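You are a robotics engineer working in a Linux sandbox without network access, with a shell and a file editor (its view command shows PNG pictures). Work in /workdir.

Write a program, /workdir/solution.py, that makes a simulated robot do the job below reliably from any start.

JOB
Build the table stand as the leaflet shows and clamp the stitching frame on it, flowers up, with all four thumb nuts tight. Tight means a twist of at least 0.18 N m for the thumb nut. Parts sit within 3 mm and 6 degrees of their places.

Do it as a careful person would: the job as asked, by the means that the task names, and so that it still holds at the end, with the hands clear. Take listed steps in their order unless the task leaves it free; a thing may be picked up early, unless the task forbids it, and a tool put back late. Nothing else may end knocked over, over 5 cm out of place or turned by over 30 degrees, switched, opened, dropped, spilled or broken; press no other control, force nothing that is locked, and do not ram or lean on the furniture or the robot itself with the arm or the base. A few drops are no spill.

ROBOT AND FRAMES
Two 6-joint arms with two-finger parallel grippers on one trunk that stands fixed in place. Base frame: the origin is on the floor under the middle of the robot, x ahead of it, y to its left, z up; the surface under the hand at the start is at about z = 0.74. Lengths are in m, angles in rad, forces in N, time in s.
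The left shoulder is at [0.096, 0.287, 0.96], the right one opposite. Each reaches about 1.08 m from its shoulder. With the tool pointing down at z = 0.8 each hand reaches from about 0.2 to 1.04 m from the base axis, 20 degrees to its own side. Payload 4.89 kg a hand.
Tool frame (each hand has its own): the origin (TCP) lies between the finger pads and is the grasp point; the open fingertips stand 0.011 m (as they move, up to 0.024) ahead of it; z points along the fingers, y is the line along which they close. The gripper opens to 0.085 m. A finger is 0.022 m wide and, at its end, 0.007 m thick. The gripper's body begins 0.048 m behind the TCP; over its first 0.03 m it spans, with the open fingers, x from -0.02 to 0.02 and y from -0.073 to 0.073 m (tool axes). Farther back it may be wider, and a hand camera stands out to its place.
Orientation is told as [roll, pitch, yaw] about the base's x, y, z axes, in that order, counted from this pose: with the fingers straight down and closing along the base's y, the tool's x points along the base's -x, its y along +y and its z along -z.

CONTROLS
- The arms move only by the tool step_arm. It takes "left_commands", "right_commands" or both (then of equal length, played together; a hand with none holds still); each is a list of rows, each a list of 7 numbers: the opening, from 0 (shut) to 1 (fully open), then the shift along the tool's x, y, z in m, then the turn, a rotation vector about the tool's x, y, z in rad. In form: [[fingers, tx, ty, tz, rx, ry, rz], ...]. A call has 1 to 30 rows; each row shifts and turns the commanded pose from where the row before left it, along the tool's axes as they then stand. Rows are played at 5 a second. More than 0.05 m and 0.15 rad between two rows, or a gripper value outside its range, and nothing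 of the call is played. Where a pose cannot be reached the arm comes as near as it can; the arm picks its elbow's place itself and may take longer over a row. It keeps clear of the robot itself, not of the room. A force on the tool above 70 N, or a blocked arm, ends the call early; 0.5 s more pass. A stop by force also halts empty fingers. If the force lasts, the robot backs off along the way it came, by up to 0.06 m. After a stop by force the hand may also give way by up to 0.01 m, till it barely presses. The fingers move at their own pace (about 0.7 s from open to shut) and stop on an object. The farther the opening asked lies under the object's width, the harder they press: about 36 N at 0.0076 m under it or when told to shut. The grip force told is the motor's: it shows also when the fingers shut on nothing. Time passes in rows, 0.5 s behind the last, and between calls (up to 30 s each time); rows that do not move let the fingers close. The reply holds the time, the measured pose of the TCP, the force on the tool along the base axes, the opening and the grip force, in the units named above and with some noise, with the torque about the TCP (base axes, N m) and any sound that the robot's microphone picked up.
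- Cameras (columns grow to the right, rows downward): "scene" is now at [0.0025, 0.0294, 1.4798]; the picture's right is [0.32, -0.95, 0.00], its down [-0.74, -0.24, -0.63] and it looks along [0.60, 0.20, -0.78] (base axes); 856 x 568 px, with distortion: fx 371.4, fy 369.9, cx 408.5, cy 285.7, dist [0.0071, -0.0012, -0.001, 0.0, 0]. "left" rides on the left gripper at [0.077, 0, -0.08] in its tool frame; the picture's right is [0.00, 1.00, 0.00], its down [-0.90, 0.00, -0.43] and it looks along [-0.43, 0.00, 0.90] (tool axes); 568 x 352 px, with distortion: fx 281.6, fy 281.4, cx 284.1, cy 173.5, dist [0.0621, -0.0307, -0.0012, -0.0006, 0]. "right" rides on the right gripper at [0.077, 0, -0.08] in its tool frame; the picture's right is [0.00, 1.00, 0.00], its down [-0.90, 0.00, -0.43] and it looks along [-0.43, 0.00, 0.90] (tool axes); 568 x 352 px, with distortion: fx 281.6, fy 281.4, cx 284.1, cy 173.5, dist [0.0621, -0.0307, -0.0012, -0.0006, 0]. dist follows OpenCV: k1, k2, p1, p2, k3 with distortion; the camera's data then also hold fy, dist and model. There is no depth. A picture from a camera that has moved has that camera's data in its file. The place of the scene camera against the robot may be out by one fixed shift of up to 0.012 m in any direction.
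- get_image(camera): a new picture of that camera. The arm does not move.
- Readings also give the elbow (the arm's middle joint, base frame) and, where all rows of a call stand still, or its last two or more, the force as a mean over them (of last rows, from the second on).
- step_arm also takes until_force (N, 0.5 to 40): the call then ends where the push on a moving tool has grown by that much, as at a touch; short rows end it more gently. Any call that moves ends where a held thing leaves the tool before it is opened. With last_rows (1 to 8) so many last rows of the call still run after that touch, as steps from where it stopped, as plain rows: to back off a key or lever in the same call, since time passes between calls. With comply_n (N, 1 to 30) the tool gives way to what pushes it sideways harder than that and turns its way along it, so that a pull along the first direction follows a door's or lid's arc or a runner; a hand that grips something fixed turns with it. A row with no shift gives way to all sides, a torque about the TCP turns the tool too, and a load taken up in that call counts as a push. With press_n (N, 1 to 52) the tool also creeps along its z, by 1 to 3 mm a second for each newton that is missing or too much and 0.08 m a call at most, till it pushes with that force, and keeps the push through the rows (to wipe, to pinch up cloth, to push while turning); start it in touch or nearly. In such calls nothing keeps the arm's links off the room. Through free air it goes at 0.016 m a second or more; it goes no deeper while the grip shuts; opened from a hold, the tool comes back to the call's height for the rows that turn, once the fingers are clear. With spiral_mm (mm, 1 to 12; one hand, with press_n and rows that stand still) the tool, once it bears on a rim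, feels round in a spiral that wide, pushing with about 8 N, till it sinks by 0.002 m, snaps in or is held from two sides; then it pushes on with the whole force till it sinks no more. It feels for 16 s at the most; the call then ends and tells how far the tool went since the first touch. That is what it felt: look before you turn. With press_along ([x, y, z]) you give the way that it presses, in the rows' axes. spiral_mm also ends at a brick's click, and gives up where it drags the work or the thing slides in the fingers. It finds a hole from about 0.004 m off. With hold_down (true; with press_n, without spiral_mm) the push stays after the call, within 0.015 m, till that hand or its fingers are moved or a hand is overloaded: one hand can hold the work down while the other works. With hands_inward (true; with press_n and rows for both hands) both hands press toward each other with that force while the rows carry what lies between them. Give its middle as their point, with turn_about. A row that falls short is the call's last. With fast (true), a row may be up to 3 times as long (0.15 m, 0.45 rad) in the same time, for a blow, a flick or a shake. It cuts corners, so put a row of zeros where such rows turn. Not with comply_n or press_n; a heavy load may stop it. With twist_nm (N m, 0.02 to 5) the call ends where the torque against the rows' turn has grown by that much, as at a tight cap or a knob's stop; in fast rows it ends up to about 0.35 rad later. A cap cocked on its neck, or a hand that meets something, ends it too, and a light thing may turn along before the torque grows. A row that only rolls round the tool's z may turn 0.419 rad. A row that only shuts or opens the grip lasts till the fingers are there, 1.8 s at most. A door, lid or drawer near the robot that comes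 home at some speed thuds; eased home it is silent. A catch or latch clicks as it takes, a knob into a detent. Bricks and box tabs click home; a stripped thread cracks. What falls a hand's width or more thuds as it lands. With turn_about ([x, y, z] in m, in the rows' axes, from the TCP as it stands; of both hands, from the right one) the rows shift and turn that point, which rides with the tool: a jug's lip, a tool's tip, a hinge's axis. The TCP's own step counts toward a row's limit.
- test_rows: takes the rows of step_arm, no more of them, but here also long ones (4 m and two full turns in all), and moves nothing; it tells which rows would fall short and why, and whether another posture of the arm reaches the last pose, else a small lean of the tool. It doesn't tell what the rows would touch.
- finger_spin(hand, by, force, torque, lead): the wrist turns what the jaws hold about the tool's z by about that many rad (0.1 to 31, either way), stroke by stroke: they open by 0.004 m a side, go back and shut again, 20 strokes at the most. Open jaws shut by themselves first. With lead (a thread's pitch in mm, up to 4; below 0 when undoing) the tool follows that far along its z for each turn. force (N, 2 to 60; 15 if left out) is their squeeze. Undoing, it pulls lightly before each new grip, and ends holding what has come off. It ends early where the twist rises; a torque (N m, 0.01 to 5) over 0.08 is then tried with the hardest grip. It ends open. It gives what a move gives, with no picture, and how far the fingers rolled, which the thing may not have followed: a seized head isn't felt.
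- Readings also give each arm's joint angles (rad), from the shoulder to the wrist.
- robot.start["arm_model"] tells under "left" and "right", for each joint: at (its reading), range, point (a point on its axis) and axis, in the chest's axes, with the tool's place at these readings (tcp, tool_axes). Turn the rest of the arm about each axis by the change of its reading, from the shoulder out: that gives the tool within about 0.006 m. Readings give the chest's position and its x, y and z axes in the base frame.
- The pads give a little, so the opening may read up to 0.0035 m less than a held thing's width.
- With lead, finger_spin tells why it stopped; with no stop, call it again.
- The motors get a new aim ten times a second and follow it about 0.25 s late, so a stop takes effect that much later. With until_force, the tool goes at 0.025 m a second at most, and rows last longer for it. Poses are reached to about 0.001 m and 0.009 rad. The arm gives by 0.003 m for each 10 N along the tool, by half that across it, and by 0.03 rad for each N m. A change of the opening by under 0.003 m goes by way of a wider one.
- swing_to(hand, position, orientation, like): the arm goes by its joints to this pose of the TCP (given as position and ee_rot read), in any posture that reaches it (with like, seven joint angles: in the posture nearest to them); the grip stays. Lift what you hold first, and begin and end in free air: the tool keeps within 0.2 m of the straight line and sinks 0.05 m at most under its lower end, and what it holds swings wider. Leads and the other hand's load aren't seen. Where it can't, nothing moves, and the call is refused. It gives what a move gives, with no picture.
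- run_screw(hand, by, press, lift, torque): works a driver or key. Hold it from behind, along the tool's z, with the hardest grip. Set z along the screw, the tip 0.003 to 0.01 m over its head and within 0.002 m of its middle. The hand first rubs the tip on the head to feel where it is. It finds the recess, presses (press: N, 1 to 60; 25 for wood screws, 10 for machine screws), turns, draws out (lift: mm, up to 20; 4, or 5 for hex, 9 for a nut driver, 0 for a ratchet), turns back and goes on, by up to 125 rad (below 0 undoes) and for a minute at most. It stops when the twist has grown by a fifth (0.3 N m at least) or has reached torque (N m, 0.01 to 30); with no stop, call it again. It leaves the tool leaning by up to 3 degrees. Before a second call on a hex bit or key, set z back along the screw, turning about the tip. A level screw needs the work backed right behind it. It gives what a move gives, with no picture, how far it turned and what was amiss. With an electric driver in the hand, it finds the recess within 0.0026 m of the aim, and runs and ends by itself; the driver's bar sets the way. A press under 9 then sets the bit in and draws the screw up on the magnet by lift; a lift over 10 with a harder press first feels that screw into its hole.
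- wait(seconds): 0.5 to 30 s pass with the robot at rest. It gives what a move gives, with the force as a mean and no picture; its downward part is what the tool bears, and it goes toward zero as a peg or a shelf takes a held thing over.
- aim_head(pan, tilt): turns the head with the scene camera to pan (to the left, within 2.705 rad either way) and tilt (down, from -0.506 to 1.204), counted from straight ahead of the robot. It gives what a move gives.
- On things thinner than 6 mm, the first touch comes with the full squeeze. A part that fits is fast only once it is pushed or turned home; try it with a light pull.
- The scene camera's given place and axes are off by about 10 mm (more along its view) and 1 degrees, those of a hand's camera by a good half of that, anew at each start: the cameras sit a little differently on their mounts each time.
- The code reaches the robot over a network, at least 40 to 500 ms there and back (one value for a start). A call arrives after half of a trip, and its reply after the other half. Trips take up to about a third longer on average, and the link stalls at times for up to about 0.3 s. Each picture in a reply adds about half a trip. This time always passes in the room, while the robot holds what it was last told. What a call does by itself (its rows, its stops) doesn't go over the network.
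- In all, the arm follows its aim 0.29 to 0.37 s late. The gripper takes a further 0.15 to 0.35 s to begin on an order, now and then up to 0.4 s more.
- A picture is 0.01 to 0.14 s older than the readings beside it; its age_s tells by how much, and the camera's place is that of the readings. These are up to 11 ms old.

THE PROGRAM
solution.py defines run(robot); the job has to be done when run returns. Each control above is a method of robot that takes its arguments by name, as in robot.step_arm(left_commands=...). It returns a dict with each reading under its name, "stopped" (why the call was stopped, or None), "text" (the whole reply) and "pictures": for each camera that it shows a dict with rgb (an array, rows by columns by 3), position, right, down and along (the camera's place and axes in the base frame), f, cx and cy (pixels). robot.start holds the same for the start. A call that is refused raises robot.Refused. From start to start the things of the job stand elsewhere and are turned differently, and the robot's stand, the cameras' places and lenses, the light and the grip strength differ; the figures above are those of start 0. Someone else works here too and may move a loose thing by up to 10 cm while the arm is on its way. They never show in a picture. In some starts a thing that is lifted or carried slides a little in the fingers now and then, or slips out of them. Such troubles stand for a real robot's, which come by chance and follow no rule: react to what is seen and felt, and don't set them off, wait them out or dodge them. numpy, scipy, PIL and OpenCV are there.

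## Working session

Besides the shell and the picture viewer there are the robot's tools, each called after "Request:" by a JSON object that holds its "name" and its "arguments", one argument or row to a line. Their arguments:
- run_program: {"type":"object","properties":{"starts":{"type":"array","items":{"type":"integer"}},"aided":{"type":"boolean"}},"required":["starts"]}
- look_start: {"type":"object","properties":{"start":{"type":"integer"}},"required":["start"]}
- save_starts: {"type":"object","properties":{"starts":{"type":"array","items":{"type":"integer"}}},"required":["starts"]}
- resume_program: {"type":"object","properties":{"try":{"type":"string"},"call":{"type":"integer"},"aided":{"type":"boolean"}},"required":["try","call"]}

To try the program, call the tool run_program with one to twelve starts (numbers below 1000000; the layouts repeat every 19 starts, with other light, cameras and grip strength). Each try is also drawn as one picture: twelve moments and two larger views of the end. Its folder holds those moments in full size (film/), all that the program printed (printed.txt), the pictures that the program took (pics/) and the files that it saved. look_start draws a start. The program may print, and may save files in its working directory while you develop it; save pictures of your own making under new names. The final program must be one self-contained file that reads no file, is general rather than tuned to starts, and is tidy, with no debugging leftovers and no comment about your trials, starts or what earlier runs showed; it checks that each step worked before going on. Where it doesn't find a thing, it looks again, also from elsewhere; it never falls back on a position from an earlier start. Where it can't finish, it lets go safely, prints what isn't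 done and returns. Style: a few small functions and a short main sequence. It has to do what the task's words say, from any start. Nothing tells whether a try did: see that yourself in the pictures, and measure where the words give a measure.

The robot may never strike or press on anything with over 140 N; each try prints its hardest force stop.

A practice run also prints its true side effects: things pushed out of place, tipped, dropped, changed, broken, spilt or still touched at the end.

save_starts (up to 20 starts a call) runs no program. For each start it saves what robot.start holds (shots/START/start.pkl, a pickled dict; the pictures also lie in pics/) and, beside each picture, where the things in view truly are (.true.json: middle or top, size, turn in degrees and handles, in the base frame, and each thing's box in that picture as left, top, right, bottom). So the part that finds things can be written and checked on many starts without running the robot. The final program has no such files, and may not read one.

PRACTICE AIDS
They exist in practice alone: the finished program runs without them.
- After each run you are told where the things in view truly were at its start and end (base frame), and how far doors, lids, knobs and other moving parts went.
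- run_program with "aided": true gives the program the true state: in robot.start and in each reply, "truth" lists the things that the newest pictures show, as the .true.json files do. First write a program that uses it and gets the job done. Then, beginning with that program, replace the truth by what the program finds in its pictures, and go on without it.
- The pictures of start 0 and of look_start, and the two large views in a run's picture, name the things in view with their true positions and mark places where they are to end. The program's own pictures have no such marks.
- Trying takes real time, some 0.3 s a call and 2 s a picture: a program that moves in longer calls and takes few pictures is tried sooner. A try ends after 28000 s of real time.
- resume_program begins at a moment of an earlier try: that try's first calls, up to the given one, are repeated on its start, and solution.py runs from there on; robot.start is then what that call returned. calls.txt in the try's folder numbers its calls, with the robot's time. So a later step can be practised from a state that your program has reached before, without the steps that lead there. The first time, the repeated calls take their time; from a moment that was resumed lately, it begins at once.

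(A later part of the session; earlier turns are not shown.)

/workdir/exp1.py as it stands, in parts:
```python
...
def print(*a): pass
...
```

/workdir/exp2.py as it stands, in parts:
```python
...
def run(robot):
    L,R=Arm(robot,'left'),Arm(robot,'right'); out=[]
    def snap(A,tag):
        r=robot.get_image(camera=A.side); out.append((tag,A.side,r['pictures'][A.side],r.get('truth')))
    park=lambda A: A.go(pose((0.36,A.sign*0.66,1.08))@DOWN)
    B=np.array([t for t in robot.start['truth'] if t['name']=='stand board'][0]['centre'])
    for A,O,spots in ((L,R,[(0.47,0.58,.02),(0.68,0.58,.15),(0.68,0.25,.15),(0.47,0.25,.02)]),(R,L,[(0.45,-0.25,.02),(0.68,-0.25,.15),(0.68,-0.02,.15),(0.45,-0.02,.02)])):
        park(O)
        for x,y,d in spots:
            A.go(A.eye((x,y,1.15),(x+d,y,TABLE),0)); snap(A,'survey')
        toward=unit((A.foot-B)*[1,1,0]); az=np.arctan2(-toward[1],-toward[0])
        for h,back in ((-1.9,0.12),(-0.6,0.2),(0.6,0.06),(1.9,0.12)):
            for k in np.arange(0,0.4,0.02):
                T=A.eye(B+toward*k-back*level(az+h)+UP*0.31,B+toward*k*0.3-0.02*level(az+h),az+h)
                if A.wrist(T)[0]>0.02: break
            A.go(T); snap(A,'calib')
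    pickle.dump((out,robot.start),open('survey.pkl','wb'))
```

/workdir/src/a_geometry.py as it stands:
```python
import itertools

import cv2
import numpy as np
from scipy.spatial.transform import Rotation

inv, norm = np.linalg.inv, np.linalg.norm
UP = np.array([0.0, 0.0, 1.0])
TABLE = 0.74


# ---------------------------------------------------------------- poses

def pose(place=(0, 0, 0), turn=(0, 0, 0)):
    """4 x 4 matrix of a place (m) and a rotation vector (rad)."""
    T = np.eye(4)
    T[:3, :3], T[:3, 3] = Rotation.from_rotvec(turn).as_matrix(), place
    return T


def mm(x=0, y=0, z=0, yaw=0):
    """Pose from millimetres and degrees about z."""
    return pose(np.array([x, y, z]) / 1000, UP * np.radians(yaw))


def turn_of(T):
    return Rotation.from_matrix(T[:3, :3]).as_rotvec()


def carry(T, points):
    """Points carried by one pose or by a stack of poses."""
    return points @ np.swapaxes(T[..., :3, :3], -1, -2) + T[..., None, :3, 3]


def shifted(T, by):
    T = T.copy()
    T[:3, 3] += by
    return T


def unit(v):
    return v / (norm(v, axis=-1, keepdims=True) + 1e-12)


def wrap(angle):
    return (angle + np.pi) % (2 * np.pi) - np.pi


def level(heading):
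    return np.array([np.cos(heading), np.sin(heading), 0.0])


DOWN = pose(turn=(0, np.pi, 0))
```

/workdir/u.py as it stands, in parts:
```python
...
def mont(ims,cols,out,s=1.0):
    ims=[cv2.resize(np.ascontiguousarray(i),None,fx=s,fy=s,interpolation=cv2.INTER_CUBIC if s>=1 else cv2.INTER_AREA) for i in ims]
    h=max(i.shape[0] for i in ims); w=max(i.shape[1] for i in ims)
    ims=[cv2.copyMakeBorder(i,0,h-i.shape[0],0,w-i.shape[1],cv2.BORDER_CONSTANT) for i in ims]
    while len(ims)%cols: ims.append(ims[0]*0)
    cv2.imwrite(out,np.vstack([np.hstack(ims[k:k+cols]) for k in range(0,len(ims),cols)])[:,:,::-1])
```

```bash
cd /workdir; cat vis0.py fit0.py mods0.py u.py; cat exp1.py base.py; cat c1.py c2.py
```

```text
import numpy as np, cv2
from scipy.spatial import ConvexHull
from scipy.spatial.transform import Rotation as Rot
from scipy.optimize import least_squares
from u import *
def pose(p=(0,0,0),rv=(0,0,0)):
    T=np.eye(4); T[:3,:3]=Rot.from_rotvec(rv).as_matrix(); T[:3,3]=p; return T
def app(T,X): return X@T[:3,:3].T+T[:3,3]
inv=np.linalg.inv
class View:
    def __init__(s,pic):
        s.rgb=pic['rgb']; s.img=cv2.GaussianBlur(pic['rgb'].astype(np.float32),(0,0),0.6)
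        R=np.array([pic['right'],pic['down'],pic['along']]).T
        s.G=np.eye(4); s.G[:3,:3]=Rot.from_matrix(R).as_matrix(); s.G[:3,3]=pic['position']
        s.K=np.array([pic['f'],pic['fy'],pic['cx'],pic['cy']]); s.dist=np.array(pic['dist'],float); s.C=np.eye(4)
    @property
    def T(s): return s.G@s.C
    def proj(s,X,T=None,K=None):
        K=s.K if K is None else K
        Y=app(inv(s.T if T is None else T),X); z=np.maximum(Y[...,2],1e-3)
        x=np.clip(Y[...,0]/z,-1.5,1.5);y=np.clip(Y[...,1]/z,-1.2,1.2); r=x*x+y*y; k1,k2,p1,p2,k3=s.dist
        a=1+r*(k1+r*(k2+r*k3))
        return np.stack([K[0]*(x*a+2*p1*x*y+p2*(r+2*x*x))+K[2],K[1]*(y*a+p1*(r+2*y*y)+2*p2*x*y)+K[3]],-1)
    def ray(s,uv):
        K=np.array([[s.K[0],0,s.K[2]],[0,s.K[1],s.K[3]],[0,0,1]])
        n=cv2.undistortPoints(np.array(uv,float).reshape(-1,1,2),K,s.dist).reshape(-1,2)
        return np.c_[n,np.ones(len(n))]@s.T[:3,:3].T
    def hit(s,uv,z):
        d=s.ray(uv); o=s.T[:3,3]; return o+d*((z-o[2])/d[:,2])[:,None]
    def plane(s,T,x0,x1,y0,y1,res):
        xs=np.arange(x0,x1,res)+res/2; ys=np.arange(y1,y0,-res)-res/2
        X=np.stack([*np.meshgrid(xs,ys),np.zeros((len(ys),len(xs)))],-1)
        uv=s.proj(app(T,X)).astype(np.float32)
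        return cv2.remap(s.rgb,uv[...,0],uv[...,1],cv2.INTER_CUBIC)
def grid(im,x0,y1,res,step=0.01):
    im=im.copy()
    h,w=im.shape[:2]
    for k in range(-50,50):
        u=int(round((k*step-x0)/res)); v=int(round((y1-k*step)/res))
        if 0<=u<w: cv2.line(im,(u,0),(u,6),(255,255,255)); cv2.putText(im,str(round(k*step*1000)),(u-8,17),0,0.33,(255,255,255))
        if 0<=v<h: cv2.line(im,(0,v),(6,v),(255,255,255)); cv2.putText(im,str(round(k*step*1000)),(8,v+4),0,0.33,(255,255,255))
        for j in range(-50,50):
            vv=int(round((y1-j*step)/res))
            if 0<=u<w and 0<=vv<h: im[vv,u]=(0,0,255)
    return im
from vis0 import *
from scipy.ndimage import map_coordinates
UP=np.array([0,0,1.])
def rect(w,h): return np.array([[-w,-h],[w,-h],[w,h],[-w,h]])/2
def disc(d,n=24):
    a=np.arange(n)*2*np.pi/n; return np.c_[np.cos(a),np.sin(a)]*d/2
def loft(o,rings,at=(0,0)):
    return np.array([np.c_[o*s+at,np.full(len(o),z)] for s,z in rings])/1000
def prism(o,z0,z1,at=(0,0)): return loft(o,[(1,z0),(1,z1)],at)
def mark(o,z,at=(0,0)): return loft(o,[(1,z)],at)
class Model:
    def __init__(s,solids,marks=(),step=0.002):
        s.planes=[];E=[]
        for k,V in enumerate(solids):
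            W=np.roll(V,-1,1); N=np.cross((W-V)[:-1],V[1:]-V[:-1]); N/=np.linalg.norm(N,axis=2,keepdims=True)
            cap=np.tile(UP,(1,V.shape[1],1)); A=np.concatenate([-cap,N,cap])
            s.planes.append(np.r_[np.c_[N.reshape(-1,3),(N*V[:-1]).sum(2).ravel()],[[0,0,-1,-V[0,0,2]],[0,0,1,V[-1,0,2]]]])
            for q in ((V,W,A[:-1],A[1:]),(V[:-1],V[1:],np.roll(N,1,1),N)):
                e=np.concatenate(q,2).reshape(-1,12); E.append(np.c_[e,np.full(len(e),k)])
        for V in marks:
            V=V[0];E.append(np.c_[V,np.roll(V,-1,0),np.tile([0,0,1,0,0,1,-1],(len(V),1))])
        E=np.concatenate(E); L=np.linalg.norm(E[:,3:6]-E[:,:3],axis=1)
        st=np.where(E[:,12]<0,min(step,0.002),step)
        n=np.maximum(1,np.round(L/st+0.137)).astype(int); t=np.concatenate([(np.arange(k)+.5)/k for k in n])
        s.eid=np.repeat(np.arange(len(E)),n)
        E=np.repeat(E,n,0); D=E[:,3:6]-E[:,:3]
        s.P=E[:,:3]+D*t[:,None]; s.D=D/np.linalg.norm(D,axis=1,keepdims=True); s.A=E[:,6:9]; s.B=E[:,9:12]; s.own=E[:,12]
        s.sharp=((s.A*s.B).sum(1)<0.6)|(s.own<0)
        s.free=np.ones(len(s.P),bool)
        for k,pl in enumerate(s.planes):
            s.free&=(s.own==k)|(s.own<0)|((s.P@pl[:,:3].T-pl[:,3]).max(1)>4e-4)
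    def hides(s,eye,X):
        h=np.zeros(len(X),bool)
        for pl in s.planes:
            a=pl[:,:3]@eye-pl[:,3]+1e-4; b=(X-eye)@pl[:,:3].T
            with np.errstate(all='ignore'): t=-a/b
            h|=np.where(b<0,t,0).max(1)<np.minimum(np.where(b>=0,t,1).min(1),1)
        return h
    def seen(s,eye):
        v=eye-s.P; v/=np.linalg.norm(v,axis=1,keepdims=True); a=(v*s.A).sum(1)>0; b=(v*s.B).sum(1)>0
        i=np.flatnonzero(np.where(s.sharp,a|b,a^b)&s.free)
        return i[~s.hides(eye,s.P[i])]
def fingermask(v):
    m=(v.img.max(2)<42).astype(np.uint8)
    m=cv2.morphologyEx(m,cv2.MORPH_OPEN,np.ones((5,5)))
    n,l=cv2.connectedComponents(m); keep=np.isin(l,[k for k in np.unique(l[-3:]) if k]).astype(np.uint8)
    return cv2.dilate(keep,np.ones((31,31)))>0
def match(v,M,T,reach):
    i=M.seen(app(inv(T),v.T[:3,3])); X=app(T,M.P[i]); uv=v.proj(X); t=v.proj(X+M.D[i]@T[:3,:3].T*1e-4)-uv
    n=t[:,::-1]*[1,-1]/(np.linalg.norm(t,axis=1,keepdims=True)+1e-9)
    h,w=v.rgb.shape[:2]; ok=(uv>reach+2).all(1)&(uv<np.array([w,h])-reach-3).all(1)
    i,uv,n=i[ok],uv[ok],n[ok]
    if not hasattr(v,'mask'): v.mask=fingermask(v)
    ok=~v.mask[uv[:,1].astype(int),uv[:,0].astype(int)]; i,uv,n=i[ok],uv[ok],n[ok]
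    if not len(i): return i,uv,n,np.zeros(0)
    s=np.arange(-reach-1,reach+1.01,0.5); Q=uv[:,None]+s[None,:,None]*n[:,None]
    pr=np.stack([map_coordinates(v.img[...,c],[Q[...,1],Q[...,0]],order=1) for c in range(3)],-1)
    g=np.linalg.norm(pr[:,2:]-pr[:,:-2],axis=2); s=s[1:-1]
    pk=(g[:,1:-1]>=g[:,2:])&(g[:,1:-1]>g[:,:-2])
    k=np.argmax(pk*np.sqrt(g[:,1:-1])*np.exp(-.5*(s[1:-1]/(reach*.7))**2),1)+1; r=np.arange(len(k))
    a,b,c=g[r,k-1],g[r,k],g[r,k+1]; d=s[k]+0.25*(a-c)/np.minimum(a-2*b+c,-1e-6)
    ok=pk[r,k-1]&(b>5)
    return i[ok],(uv+n*d[:,None])[ok],n[ok],np.minimum(b[ok]/15,1)
def bundle(views,make,shape,T,C,free_pose=(0,1,5),free_cam=True,free_shape=(),reaches=(10,8,6,4,3,2,2,2),dK=None,free_K=False):
    shape=dict(shape); dK=np.zeros(4) if dK is None else dK
    for reach in reaches:
        M=make(**shape)
        for v in views:
            v.C=C
            if not hasattr(v,'K0'): v.K0=v.K.copy()
            v.K=v.K0+dK
        ms=[match(v,M,T,reach) for v in views]
        fs=list(free_shape) if reach<=4 else []
        def unpack(x):
            d=np.zeros(6); d[list(free_pose)]=x[:len(free_pose)]; k=len(free_pose)
            T2=T@pose(d[:3],d[3:]); C2=C@pose(x[k:k+3],x[k+3:k+6]) if free_cam else C
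            sh=dict(shape)
            for j,nm in enumerate(fs): sh[nm]+=x[k+10+j]*1000
            return T2,C2,sh,dK+x[k+6:k+10]*1000*(free_K and reach<=4)
        def res(x):
            T2,C2,sh,K2=unpack(x); M2=make(**sh) if sh!=shape else M
            return np.concatenate([((v.proj(app(T2,M2.P[i]),v.G@C2,v.K0+K2)-uv)*n).sum(1) for v,(i,uv,n,w) in zip(views,ms)])
        w=np.concatenate([m[3] for m in ms]); x=np.zeros(len(free_pose)+10+len(fs)); r0=res(x)
        J=np.array([(res(e*1e-7)-r0)/1e-7 for e in np.eye(len(x))]).T
        for _ in range(8):
            r=r0+J@x; W=w/(1+(r/(reach*0.2))**2)
            x=-np.linalg.solve(J.T@(W[:,None]*J)+np.eye(len(x))*1e4,J.T@(W*r0))
        T,C,shape,dK=unpack(x)
    for v in views: v.C=C; v.K=v.K0+dK
    k=np.cumsum([0]+[len(m[0]) for m in ms])
    print('n',np.diff(k),'med',[round(float(np.median(abs(r[a:b]))),2) for a,b in zip(k,k[1:]) if b>a])
    return T,C,shape,dK
def show(v,M,T,s=3,pad=15):
    i=M.seen(app(inv(T),v.T[:3,3])); uv=v.proj(app(T,M.P[i]))
    h,w=v.rgb.shape[:2]
    a=np.clip(uv.min(0)-pad,0,[w-9,h-9]).astype(int); b=np.clip(uv.max(0)+pad,9,[w,h]).astype(int)
    s=min(s,420/max(b-a))
    im=cv2.resize(v.rgb[a[1]:b[1],a[0]:b[0]],None,fx=s,fy=s,interpolation=cv2.INTER_CUBIC)
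    for p in (uv-a+.5)*s-.5: cv2.circle(im,(int(round(p[0])),int(round(p[1]))),1,(0,255,255),-1)
    return im[::-1,::-1]
def pp(T): return np.round(T[:3,3]*1000,2),np.round(np.degrees(Rot.from_matrix(T[:3,:3]).as_rotvec()),2)
from fit0 import *
C0=pickle.load(open('/workdir/C0.pkl','rb'))
M=dict(
bar=Model([prism(rect(38.6,38),0,16,(0,s*95)) for s in(-1,1)]+[prism(rect(31,152),0,12,(-4,0)),prism(rect(7.6,151),0,19.6,(15.5,0))],[mark(disc(7.5,12),16,(-4.5,s*97)) for s in(-1,1)],0.004),
frame=Model([prism(rect(260,16),0,14,(0,s*67)) for s in(-1,1)]+[prism(rect(16,118),0,14,(s*122,0)) for s in(-1,1)]+[prism(rect(228,118),0,3)],[],0.006),
clamp=Model([prism(rect(23.7,32),0,20,(0,7)),prism(rect(23.7,14),10.5,20,(0,-16))],[mark(disc(7.6,12),20,(0,11))]),
nut=Model([prism(disc(25.7),6.3,15.6)],[mark(disc(6.4,12),16)]),
dish=Model([loft(rect(79,41),[(.96,0),(1,24)])],[mark(rect(74,36),24)]),
leg=Model([prism(rect(23.4,23.4),15,105),prism(disc(5.8,12),105,148)]),
post=Model([prism(rect(15.4,15.4),15,141),prism(rect(101.5,14),141,157)],[mark(rect(92,2.8),157)]),
pin=Model([prism(disc(40),15.5,28),prism(disc(9,12),0,15.5),loft(disc(39),[(np.cos(a),30+14.7*np.sin(a)) for a in np.linspace(-.1,1.4,7)])]))
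def fit(pic,name,T):
    v=View(pic)
    return bundle([v],lambda:M[name],{},T,C0,free_pose=(0,1) if name in('nut','pin') else (0,1,5),free_cam=False,reaches=(8,6,4,3,2,2))[0]
import cv2, numpy as np, pickle, glob, os
def P(n,d='runs/003_start0/'): return pickle.load(open(d+n+'.pkl','rb'))['pictures'].popitem()[1]
def mont(ims,cols,out,s=1.0):
    ims=[cv2.resize(np.ascontiguousarray(i),None,fx=s,fy=s,interpolation=cv2.INTER_CUBIC if s>=1 else cv2.INTER_AREA) for i in ims]
    h=max(i.shape[0] for i in ims); w=max(i.shape[1] for i in ims)
    ims=[cv2.copyMakeBorder(i,0,h-i.shape[0],0,w-i.shape[1],cv2.BORDER_CONSTANT) for i in ims]
    while len(ims)%cols: ims.append(ims[0]*0)
    cv2.imwrite(out,np.vstack([np.hstack(ims[k:k+cols]) for k in range(0,len(ims),cols)])[:,:,::-1])
import time, pickle, os
import numpy as np, cv2
from scipy.spatial.transform import Rotation as Rot
R0=np.diag([-1.,1.,-1.])
def rot(r=0,p=0,y=0): return Rot.from_euler('xyz',[r,p,y]).as_matrix()@R0
class Arm:
    def __init__(s,robot,side):
        s.robot=robot; s.side=side; s.g=1.0; s.read(robot.start); s.sync()
    def read(s,r):
        s.r=r; s.mp=np.array(r[s.side+'_position']); s.mR=rot(*r[s.side+'_ee_rot'])
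        s.F=np.array(r[s.side+'_force']); s.w=r[s.side+'_gripper_width']
    def sync(s): s.p=s.mp.copy(); s.R=s.mR.copy()
    def go(s,p=None,R=None,g=None,step=0.045,extra=0,**kw):
        p=s.p if p is None else np.array(p,float); R=s.R if R is None else R
        if g is not None: s.g=g
        rv=Rot.from_matrix(s.R.T@R).as_rotvec()
        n=int(max(1,np.ceil(np.linalg.norm(p-s.p)/step),np.ceil(np.linalg.norm(rv)/0.14)))
        rows=[];Rc=s.R.copy()
        for i in range(n):
            rows.append([s.g,*(Rc.T@(p-s.p)/n),*(rv/n)]); Rc=Rc@Rot.from_rotvec(rv/n).as_matrix()
        rows+=[[s.g,0,0,0,0,0,0]]*extra
        for k in range(0,len(rows),30):
            r=s.robot.step_arm(**{s.side+'_commands':[[float(x) for x in q] for q in rows[k:k+30]]},**kw)
            s.read(r)
            if r['stopped']: break
        s.p=p.copy(); s.R=R.copy()
        print(s.side,'t',r['time_s'],'err mm',np.round((s.mp-p)*1e3,1),'ang',np.round(Rot.from_matrix(s.mR@R.T).as_rotvec(),4),'F',s.F,'w',s.w,'stop',r['stopped'],list(r.get('pictures',{})))
        if r['stopped']: s.sync()
        return r
    def pic(s,name):
        r=s.robot.get_image(camera=s.side)
        pickle.dump(r,open(name+'.pkl','wb'))
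        return r
import builtins,sys,io
sys.path.insert(0,'/workdir')
import fit0
from mods0 import fit,pose,inv,app,pp
LOG=open('log.txt','w')
def print(*a): pass
fit0.print=print
def log(*a): builtins.print(*a,file=LOG,flush=True)
B=pose([0.63194,0.26031,0.76104],[0,0,np.radians(-89.94)]); Z=0.7391
def G(p,yaw):
    T=np.eye(4); T[:3,:3]=rot(0,0,np.radians(yaw)); T[:3,3]=np.array(p)/1000; return T
def goT(A,T,dz=0,**k): return A.go(T[:3,3]+[0,0,dz],T[:3,:3],**k)
def tail(r): return [l for l in r['text'].split('\n') if not l.startswith(('left_','right_','chest','head','time_s','left joints'))],r['stopped']
def job(A,name,xy,yaw,z0,g,opening,dest,lift,entry,n,press=12,safe=0.95,spiral=3):
    T=pose([xy[0]+.0008,xy[1]+.0003,Z+z0],[0,0,np.radians(yaw)])
    A.go([*A.p[:2],max(A.p[2],safe)],g=1)
    goT(A,T@g,safe-(T@g)[2,3],g=1)
    if name!='card':
        goT(A,T@g,0.07,extra=1); T=fit(A.pic(n+'a')['pictures'][A.side],name,T)
    goT(A,T@g,0.05,g=opening/85,extra=2)
    goT(A,T@g,step=.015,extra=1)
    H=np.eye(4);H[:3,:3]=A.mR;H[:3,3]=A.mp; gg=inv(T)@H
    r=A.go(g=0); log(n,'found',pp(T),'w',A.w,r[A.side+'_finger_force'],'F',A.F,'miss',np.round((H[:3,3]-(T@g)[:3,3])*1e3,1))
    e=g[:3,1]; gg[:3,3]-=e*(e@(gg[:3,3]-g[:3,3])); gg[:3,:3]=g[:3,:3]
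    A.go(A.p+[0,0,.02],step=.005)
    D=B@dest@gg; h=max(lift,D[2,3]+entry+.02)
    A.go([*A.p[:2],h],extra=3); log('  F lifted',A.F,A.r[A.side+'_ft_torque']); A.pic(n+'b')
    goT(A,D,h-D[2,3]); goT(A,D,entry+.003,extra=1,step=.02); A.pic(n+'c')
    log('  above',np.round((A.mp-D[:3,3])*1e3,1))
    t=A.r['time_s']
    r=A.go(press_n=press,spiral_mm=spiral); log('  in',np.round((A.mp-D[:3,3])*1e3,1),A.F,round(r['time_s']-t,1),tail(r)); A.sync()
    if name=='nut':
        for i in range(3):
            t=A.r['time_s']
            r=A.robot.finger_spin(hand=A.side,by=31,force=15,torque=0.25,lead=1.0); A.read(r); A.sync()
            log('  spin',np.round((A.mp-D[:3,3])*1e3,1),A.F,A.w,round(r['time_s']-t,1),tail(r))
            if i==1: break
    A.go(g=opening/85); A.go(A.p+[0,0,.05],step=.015,extra=1); A.pic(n+'d')
def run(robot):
    L=Arm(robot,'left'); Rr=Arm(robot,'right')
    Rr.go([0.45,-0.5,1.06])
    at=lambda x,y,z,yaw=0: pose(np.array([x,y,z])/1000,[0,0,np.radians(yaw)])
    job(L,'dish',(.53,-.08),158,0,G([0,0,35],180),60,at(-40,-112,-6),0.86,.006,'dish',safe=0.9)
    L.go(L.p+[0,0,.1],rot())
    job(L,'pin',(.834,.148),-90,0,G([0,0,41],90),60,at(55,-112,-15),0.88,.015,'pin')
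    for i,(xy,s) in enumerate([((.7,.043),(-115,97)),((.696,-.024),(115,97)),((.692,-.09),(-115,-97)),((.689,-.157),(115,-97))]):
        job(L,'leg',xy,-93.8,0.005,G([0,0,107],90),45,at(*s,-15),1.02,.015,'leg%d'%i,safe=0.96)
    job(L,'bar',(.839,.361),7,0,G([0,0,25],-90),55,at(119.5,0,90),0.95,.043,'bar0')
    job(L,'bar',(.717,.621),44,0,G([0,0,25],-90),55,at(-119.5,0,90,180),0.95,.043,'bar1')
    job(L,'frame',(.518,.57),-87,0,G([0,67,29],0),35,at(0,0,102),0.95,.008,'frame')
    for i,(xy,y,s,gy) in enumerate([((.435,.227),1,(-115,-86,106,180),-90),((.611,.064),176,(115,-86,106,180),-90),((.457,.011),134,(115,86,106,0),90),((.443,-.068),-149,(-115,86,106,0),90)]):
        job(L,'clamp',xy,y,0,G([0,9,29],gy),40,at(*s),0.95,.027,'clamp%d'%i)
        L.go(R=rot())
    for i,(xy,s) in enumerate([((.452,.1694),(-115,-97)),((.451,.069),(115,-97)),((.505,-.158),(115,97)),((.6131,-.0084),(-115,97))]):
        job(L,'nut',xy,-90,0,G([0,0,29],90),42,at(*s,126),0.95,.007,'nut%d'%i,press=6)
        L.go(R=rot())
    job(L,'post',(.781,.015),-90,0.005,G([0,0,167],180),35,at(0,122,-15),1.09,.015,'post',safe=0.98)
    job(L,'card',(.779,-.12),-90,0.008,G([0,0,68],0),22,at(0,122,130),1.02,.012,'card',safe=0.97,press=4)
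import time, pickle, os
import numpy as np, cv2
from scipy.spatial.transform import Rotation as Rot
R0=np.diag([-1.,1.,-1.])
def rot(r=0,p=0,y=0): return Rot.from_euler('xyz',[r,p,y]).as_matrix()@R0
class Arm:
    def __init__(s,robot,side):
        s.robot=robot; s.side=side; s.g=1.0; s.read(robot.start); s.sync()
    def read(s,r):
        s.r=r; s.mp=np.array(r[s.side+'_position']); s.mR=rot(*r[s.side+'_ee_rot'])
        s.F=np.array(r[s.side+'_force']); s.w=r[s.side+'_gripper_width']
    def sync(s): s.p=s.mp.copy(); s.R=s.mR.copy()
    def go(s,p=None,R=None,g=None,step=0.045,extra=0,**kw):
        p=s.p if p is None else np.array(p,float); R=s.R if R is None else R
        if g is not None: s.g=g
        rv=Rot.from_matrix(s.R.T@R).as_rotvec()
        n=int(max(1,np.ceil(np.linalg.norm(p-s.p)/step),np.ceil(np.linalg.norm(rv)/0.14)))
        rows=[];Rc=s.R.copy()
        for i in range(n):
            rows.append([s.g,*(Rc.T@(p-s.p)/n),*(rv/n)]); Rc=Rc@Rot.from_rotvec(rv/n).as_matrix()
        rows+=[[s.g,0,0,0,0,0,0]]*extra
        for k in range(0,len(rows),30):
            r=s.robot.step_arm(**{s.side+'_commands':[[float(x) for x in q] for q in rows[k:k+30]]},**kw)
            s.read(r)
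            if r['stopped']: break
        s.p=p.copy(); s.R=R.copy()
        print(s.side,'t',r['time_s'],'err mm',np.round((s.mp-p)*1e3,1),'ang',np.round(Rot.from_matrix(s.mR@R.T).as_rotvec(),4),'F',s.F,'w',s.w,'stop',r['stopped'],list(r.get('pictures',{})))
        if r['stopped']: s.sync()
        return r
    def pic(s,name):
        r=s.robot.get_image(camera=s.side)
        pickle.dump(r,open(name+'.pkl','wb'))
        return r
from fit0 import *
import json
np.set_printoptions(precision=2,suppress=True,linewidth=200)
pts=[]
for f in sorted(glob.glob('runs/007*/survey.pkl')):
    o,s=pickle.load(open(f,'rb'))
    for side in ('left','right'):
        L=[]
        for t,a,p,_ in o:
            if a!=side: continue
            im=np.log(cv2.GaussianBlur(p['rgb'].astype(np.float32),(0,0),1)+4)[::3,::3].reshape(-1,3); im=im[im[:,1]>np.log(60)]
            ch=im[:,[0,2]]-im[:,[1]]; k=ch[:,0]<np.percentile(ch[:,0],25)
            L.append(np.r_[np.median(ch[k],0),np.exp(np.median(im[k,1]))/100])
        print(f[5:16],side,np.array(L).T.tolist().__len__() and ' | '.join(str(x) for x in np.array(L).T))
from fit0 import *
import json
from collections import defaultdict
np.set_printoptions(precision=2,suppress=True,linewidth=200)
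D=defaultdict(list)
for i in range(19):
    s=pickle.load(open(f'shots/{i}/start.pkl','rb'))
    for c in ('left','right'):
        v=View(s['pictures'][c]); im=np.log(cv2.GaussianBlur(v.rgb.astype(np.float32),(0,0),1)+4)
        q=im[::3,::3].reshape(-1,3); q=q[q[:,1]>np.log(60)]; ch=q[:,[0,2]]-q[:,[1]]; k=ch[:,0]<np.percentile(ch[:,0],15)
        ref=np.median(q[k],0); D['table'].append(np.r_[ref[[0,2]]-ref[1],0])
        for t in json.load(open(f'shots/{i}/pics/000_{c}.true.json'))['things']:
            X=np.array(t['centre']); X[2]=t['foot_top_z'][1] if t['name'] not in('stand leg','chart post','stitch chart card') else X[2]
            u=v.proj(X[None])[0].round().astype(int)
            if not(5<u[0]<563 and 5<u[1]<200): continue
            p=np.median(im[u[1]-2:u[1]+3,u[0]-2:u[0]+3].reshape(-1,3),0)-ref
            D[t['name']].append([p[0]-p[1],p[2]-p[1],p[1]])
for k,v in D.items(): print(k,len(v),*np.percentile(v,[5,25,50,75,95],0).T)
```

View /workdir/start0/pics/000_scene.png

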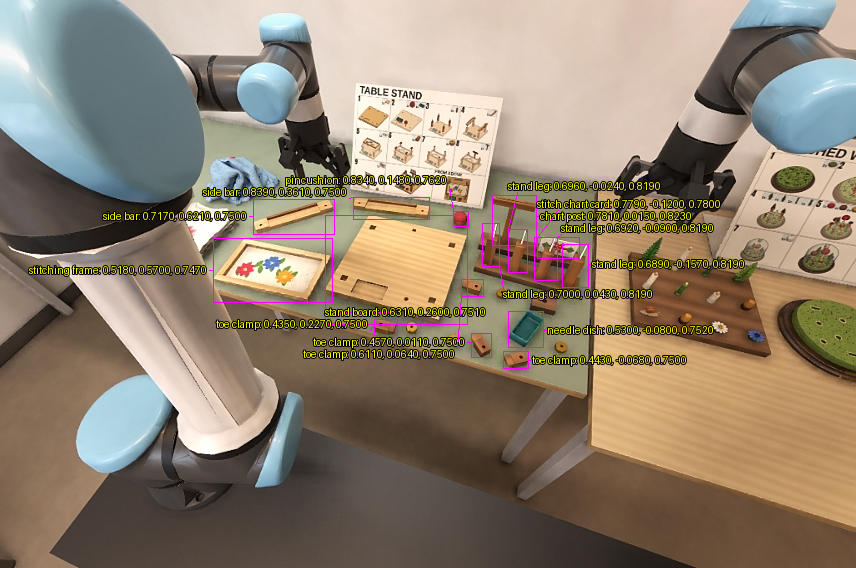

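```bash
cd /workdir; cat > t0.py <<'E'
from u import *
import sys
o,s=pickle.load(open('runs/007_start%s/survey.pkl'%sys.argv[1],'rb'))
mont([p['rgb'] for t,a,p,_ in o if t=='survey'],3,'v/s.png')
mont([p['rgb'] for t,a,p,_ in o if t!='survey'],3,'v/c.png')
for t in o[-1][3]: print(t)
E
python t0.py 13
```

```text
{'name': 'stand board', 'centre': [0.687, 0.217, 0.751], 'size': [0.29, 0.29, 0.022], 'yaw': -91.0, 'tilt': 0, 'foot_top_z': [0.74, 0.762]}
{'name': 'stand leg', 'centre': [0.755, 0.005, 0.819], 'size': [0.024, 0.024, 0.148], 'yaw': -89.0, 'tilt': 0, 'foot_top_z': [0.745, 0.893]}
{'name': 'toe clamp', 'centre': [0.56, 0.027, 0.75], 'size': [0.024, 0.046, 0.02], 'yaw': 33.0, 'tilt': 0, 'foot_top_z': [0.74, 0.76]}
{'name': 'stand leg', 'centre': [0.756, -0.062, 0.819], 'size': [0.024, 0.024, 0.148], 'yaw': -89.0, 'tilt': 0, 'foot_top_z': [0.745, 0.893]}
{'name': 'toe clamp', 'centre': [0.684, 0.041, 0.75], 'size': [0.024, 0.046, 0.02], 'yaw': -90.0, 'tilt': 0, 'foot_top_z': [0.74, 0.76]}
{'name': 'stand leg', 'centre': [0.758, -0.128, 0.819], 'size': [0.024, 0.024, 0.148], 'yaw': -89.0, 'tilt': 0, 'foot_top_z': [0.745, 0.893]}
{'name': 'toe clamp', 'centre': [0.582, -0.095, 0.75], 'size': [0.024, 0.046, 0.02], 'yaw': 89.0, 'tilt': 0, 'foot_top_z': [0.74, 0.76]}
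{'name': 'stand leg', 'centre': [0.759, -0.195, 0.819], 'size': [0.024, 0.024, 0.148], 'yaw': -89.0, 'tilt': 0, 'foot_top_z': [0.745, 0.893]}
{'name': 'toe clamp', 'centre': [0.499, 0.035, 0.75], 'size': [0.024, 0.046, 0.02], 'yaw': -151.0, 'tilt': 0, 'foot_top_z': [0.74, 0.76]}
{'name': 'side bar', 'centre': [0.729, 0.51, 0.75], 'size': [0.039, 0.228, 0.02], 'yaw': 1.0, 'tilt': 0, 'foot_top_z': [0.74, 0.76]}
{'name': 'side bar', 'centre': [0.911, 0.543, 0.75], 'size': [0.039, 0.228, 0.02], 'yaw': -108.0, 'tilt': 0, 'foot_top_z': [0.74, 0.76]}
{'name': 'stitching frame', 'centre': [0.594, 0.517, 0.747], 'size': [0.26, 0.15, 0.014], 'yaw': -90.0, 'tilt': 0, 'foot_top_z': [0.74, 0.754]}
{'name': 'needle dish', 'centre': [0.669, -0.048, 0.752], 'size': [0.08, 0.042, 0.024], 'yaw': -106.0, 'tilt': 0, 'foot_top_z': [0.74, 0.764]}
{'name': 'pincushion', 'centre': [0.976, -0.065, 0.762], 'size': [0.04, 0.04, 0.044], 'yaw': -90.0, 'tilt': 0, 'foot_top_z': [0.74, 0.784]}
{'name': 'chart post', 'centre': [0.833, -0.022, 0.823], 'size': [0.102, 0.016, 0.157], 'yaw': -90.0, 'tilt': 0, 'foot_top_z': [0.745, 0.902]}
{'name': 'stitch chart card', 'centre': [0.831, -0.157, 0.78], 'size': [0.09, 0.002, 0.065], 'yaw': -90.0, 'tilt': 4, 'foot_top_z': [0.748, 0.813]}
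```

View /workdir/v/s.png

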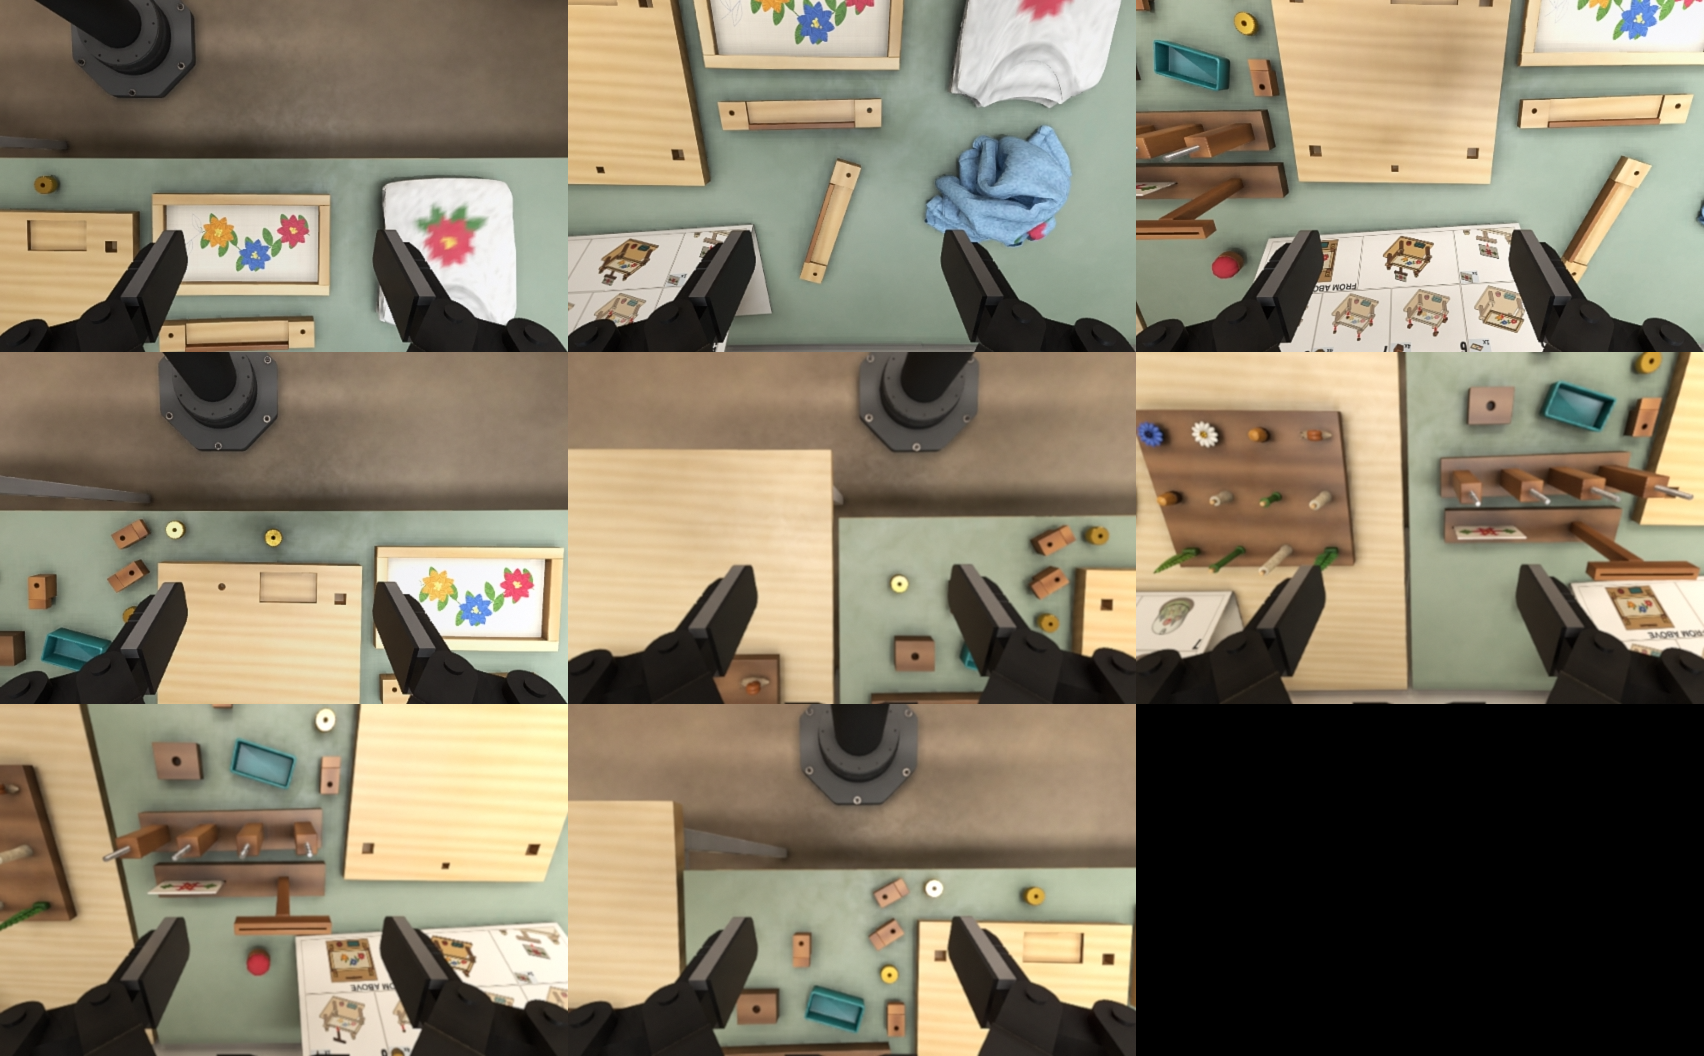

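```bash
cd /workdir; sed -i 's/\[(0.47,0.58,.02),(0.68,0.58,.15),(0.68,0.25,.15),(0.47,0.25,.02)\]/[(0.52,0.58,.05),(0.68,0.58,.15),(0.68,0.28,.15),(0.52,0.28,.05)]/; s/\[(0.45,-0.25,.02),(0.68,-0.25,.15),(0.68,-0.02,.15),(0.45,-0.02,.02)\]/[(0.52,-0.28,.05),(0.68,-0.28,.15),(0.68,-0.02,.15),(0.52,-0.02,.05)]/' exp2.py; grep -n "spots in" exp2.py; cat src/a_geometry.py exp2.py > solution.py; df -h /workdir; du -sh runs
```

```text
43:    for A,O,spots in ((L,R,[(0.52,0.58,.05),(0.68,0.58,.15),(0.68,0.28,.15),(0.52,0.28,.05)]),(R,L,[(0.52,-0.28,.05),(0.68,-0.28,.15),(0.68,-0.02,.15),(0.52,-0.02,.05)])):
Filesystem      Size  Used Avail Use% Mounted on
/dev/vda        252G  1.7G   80G   3% /
229M	runs
```

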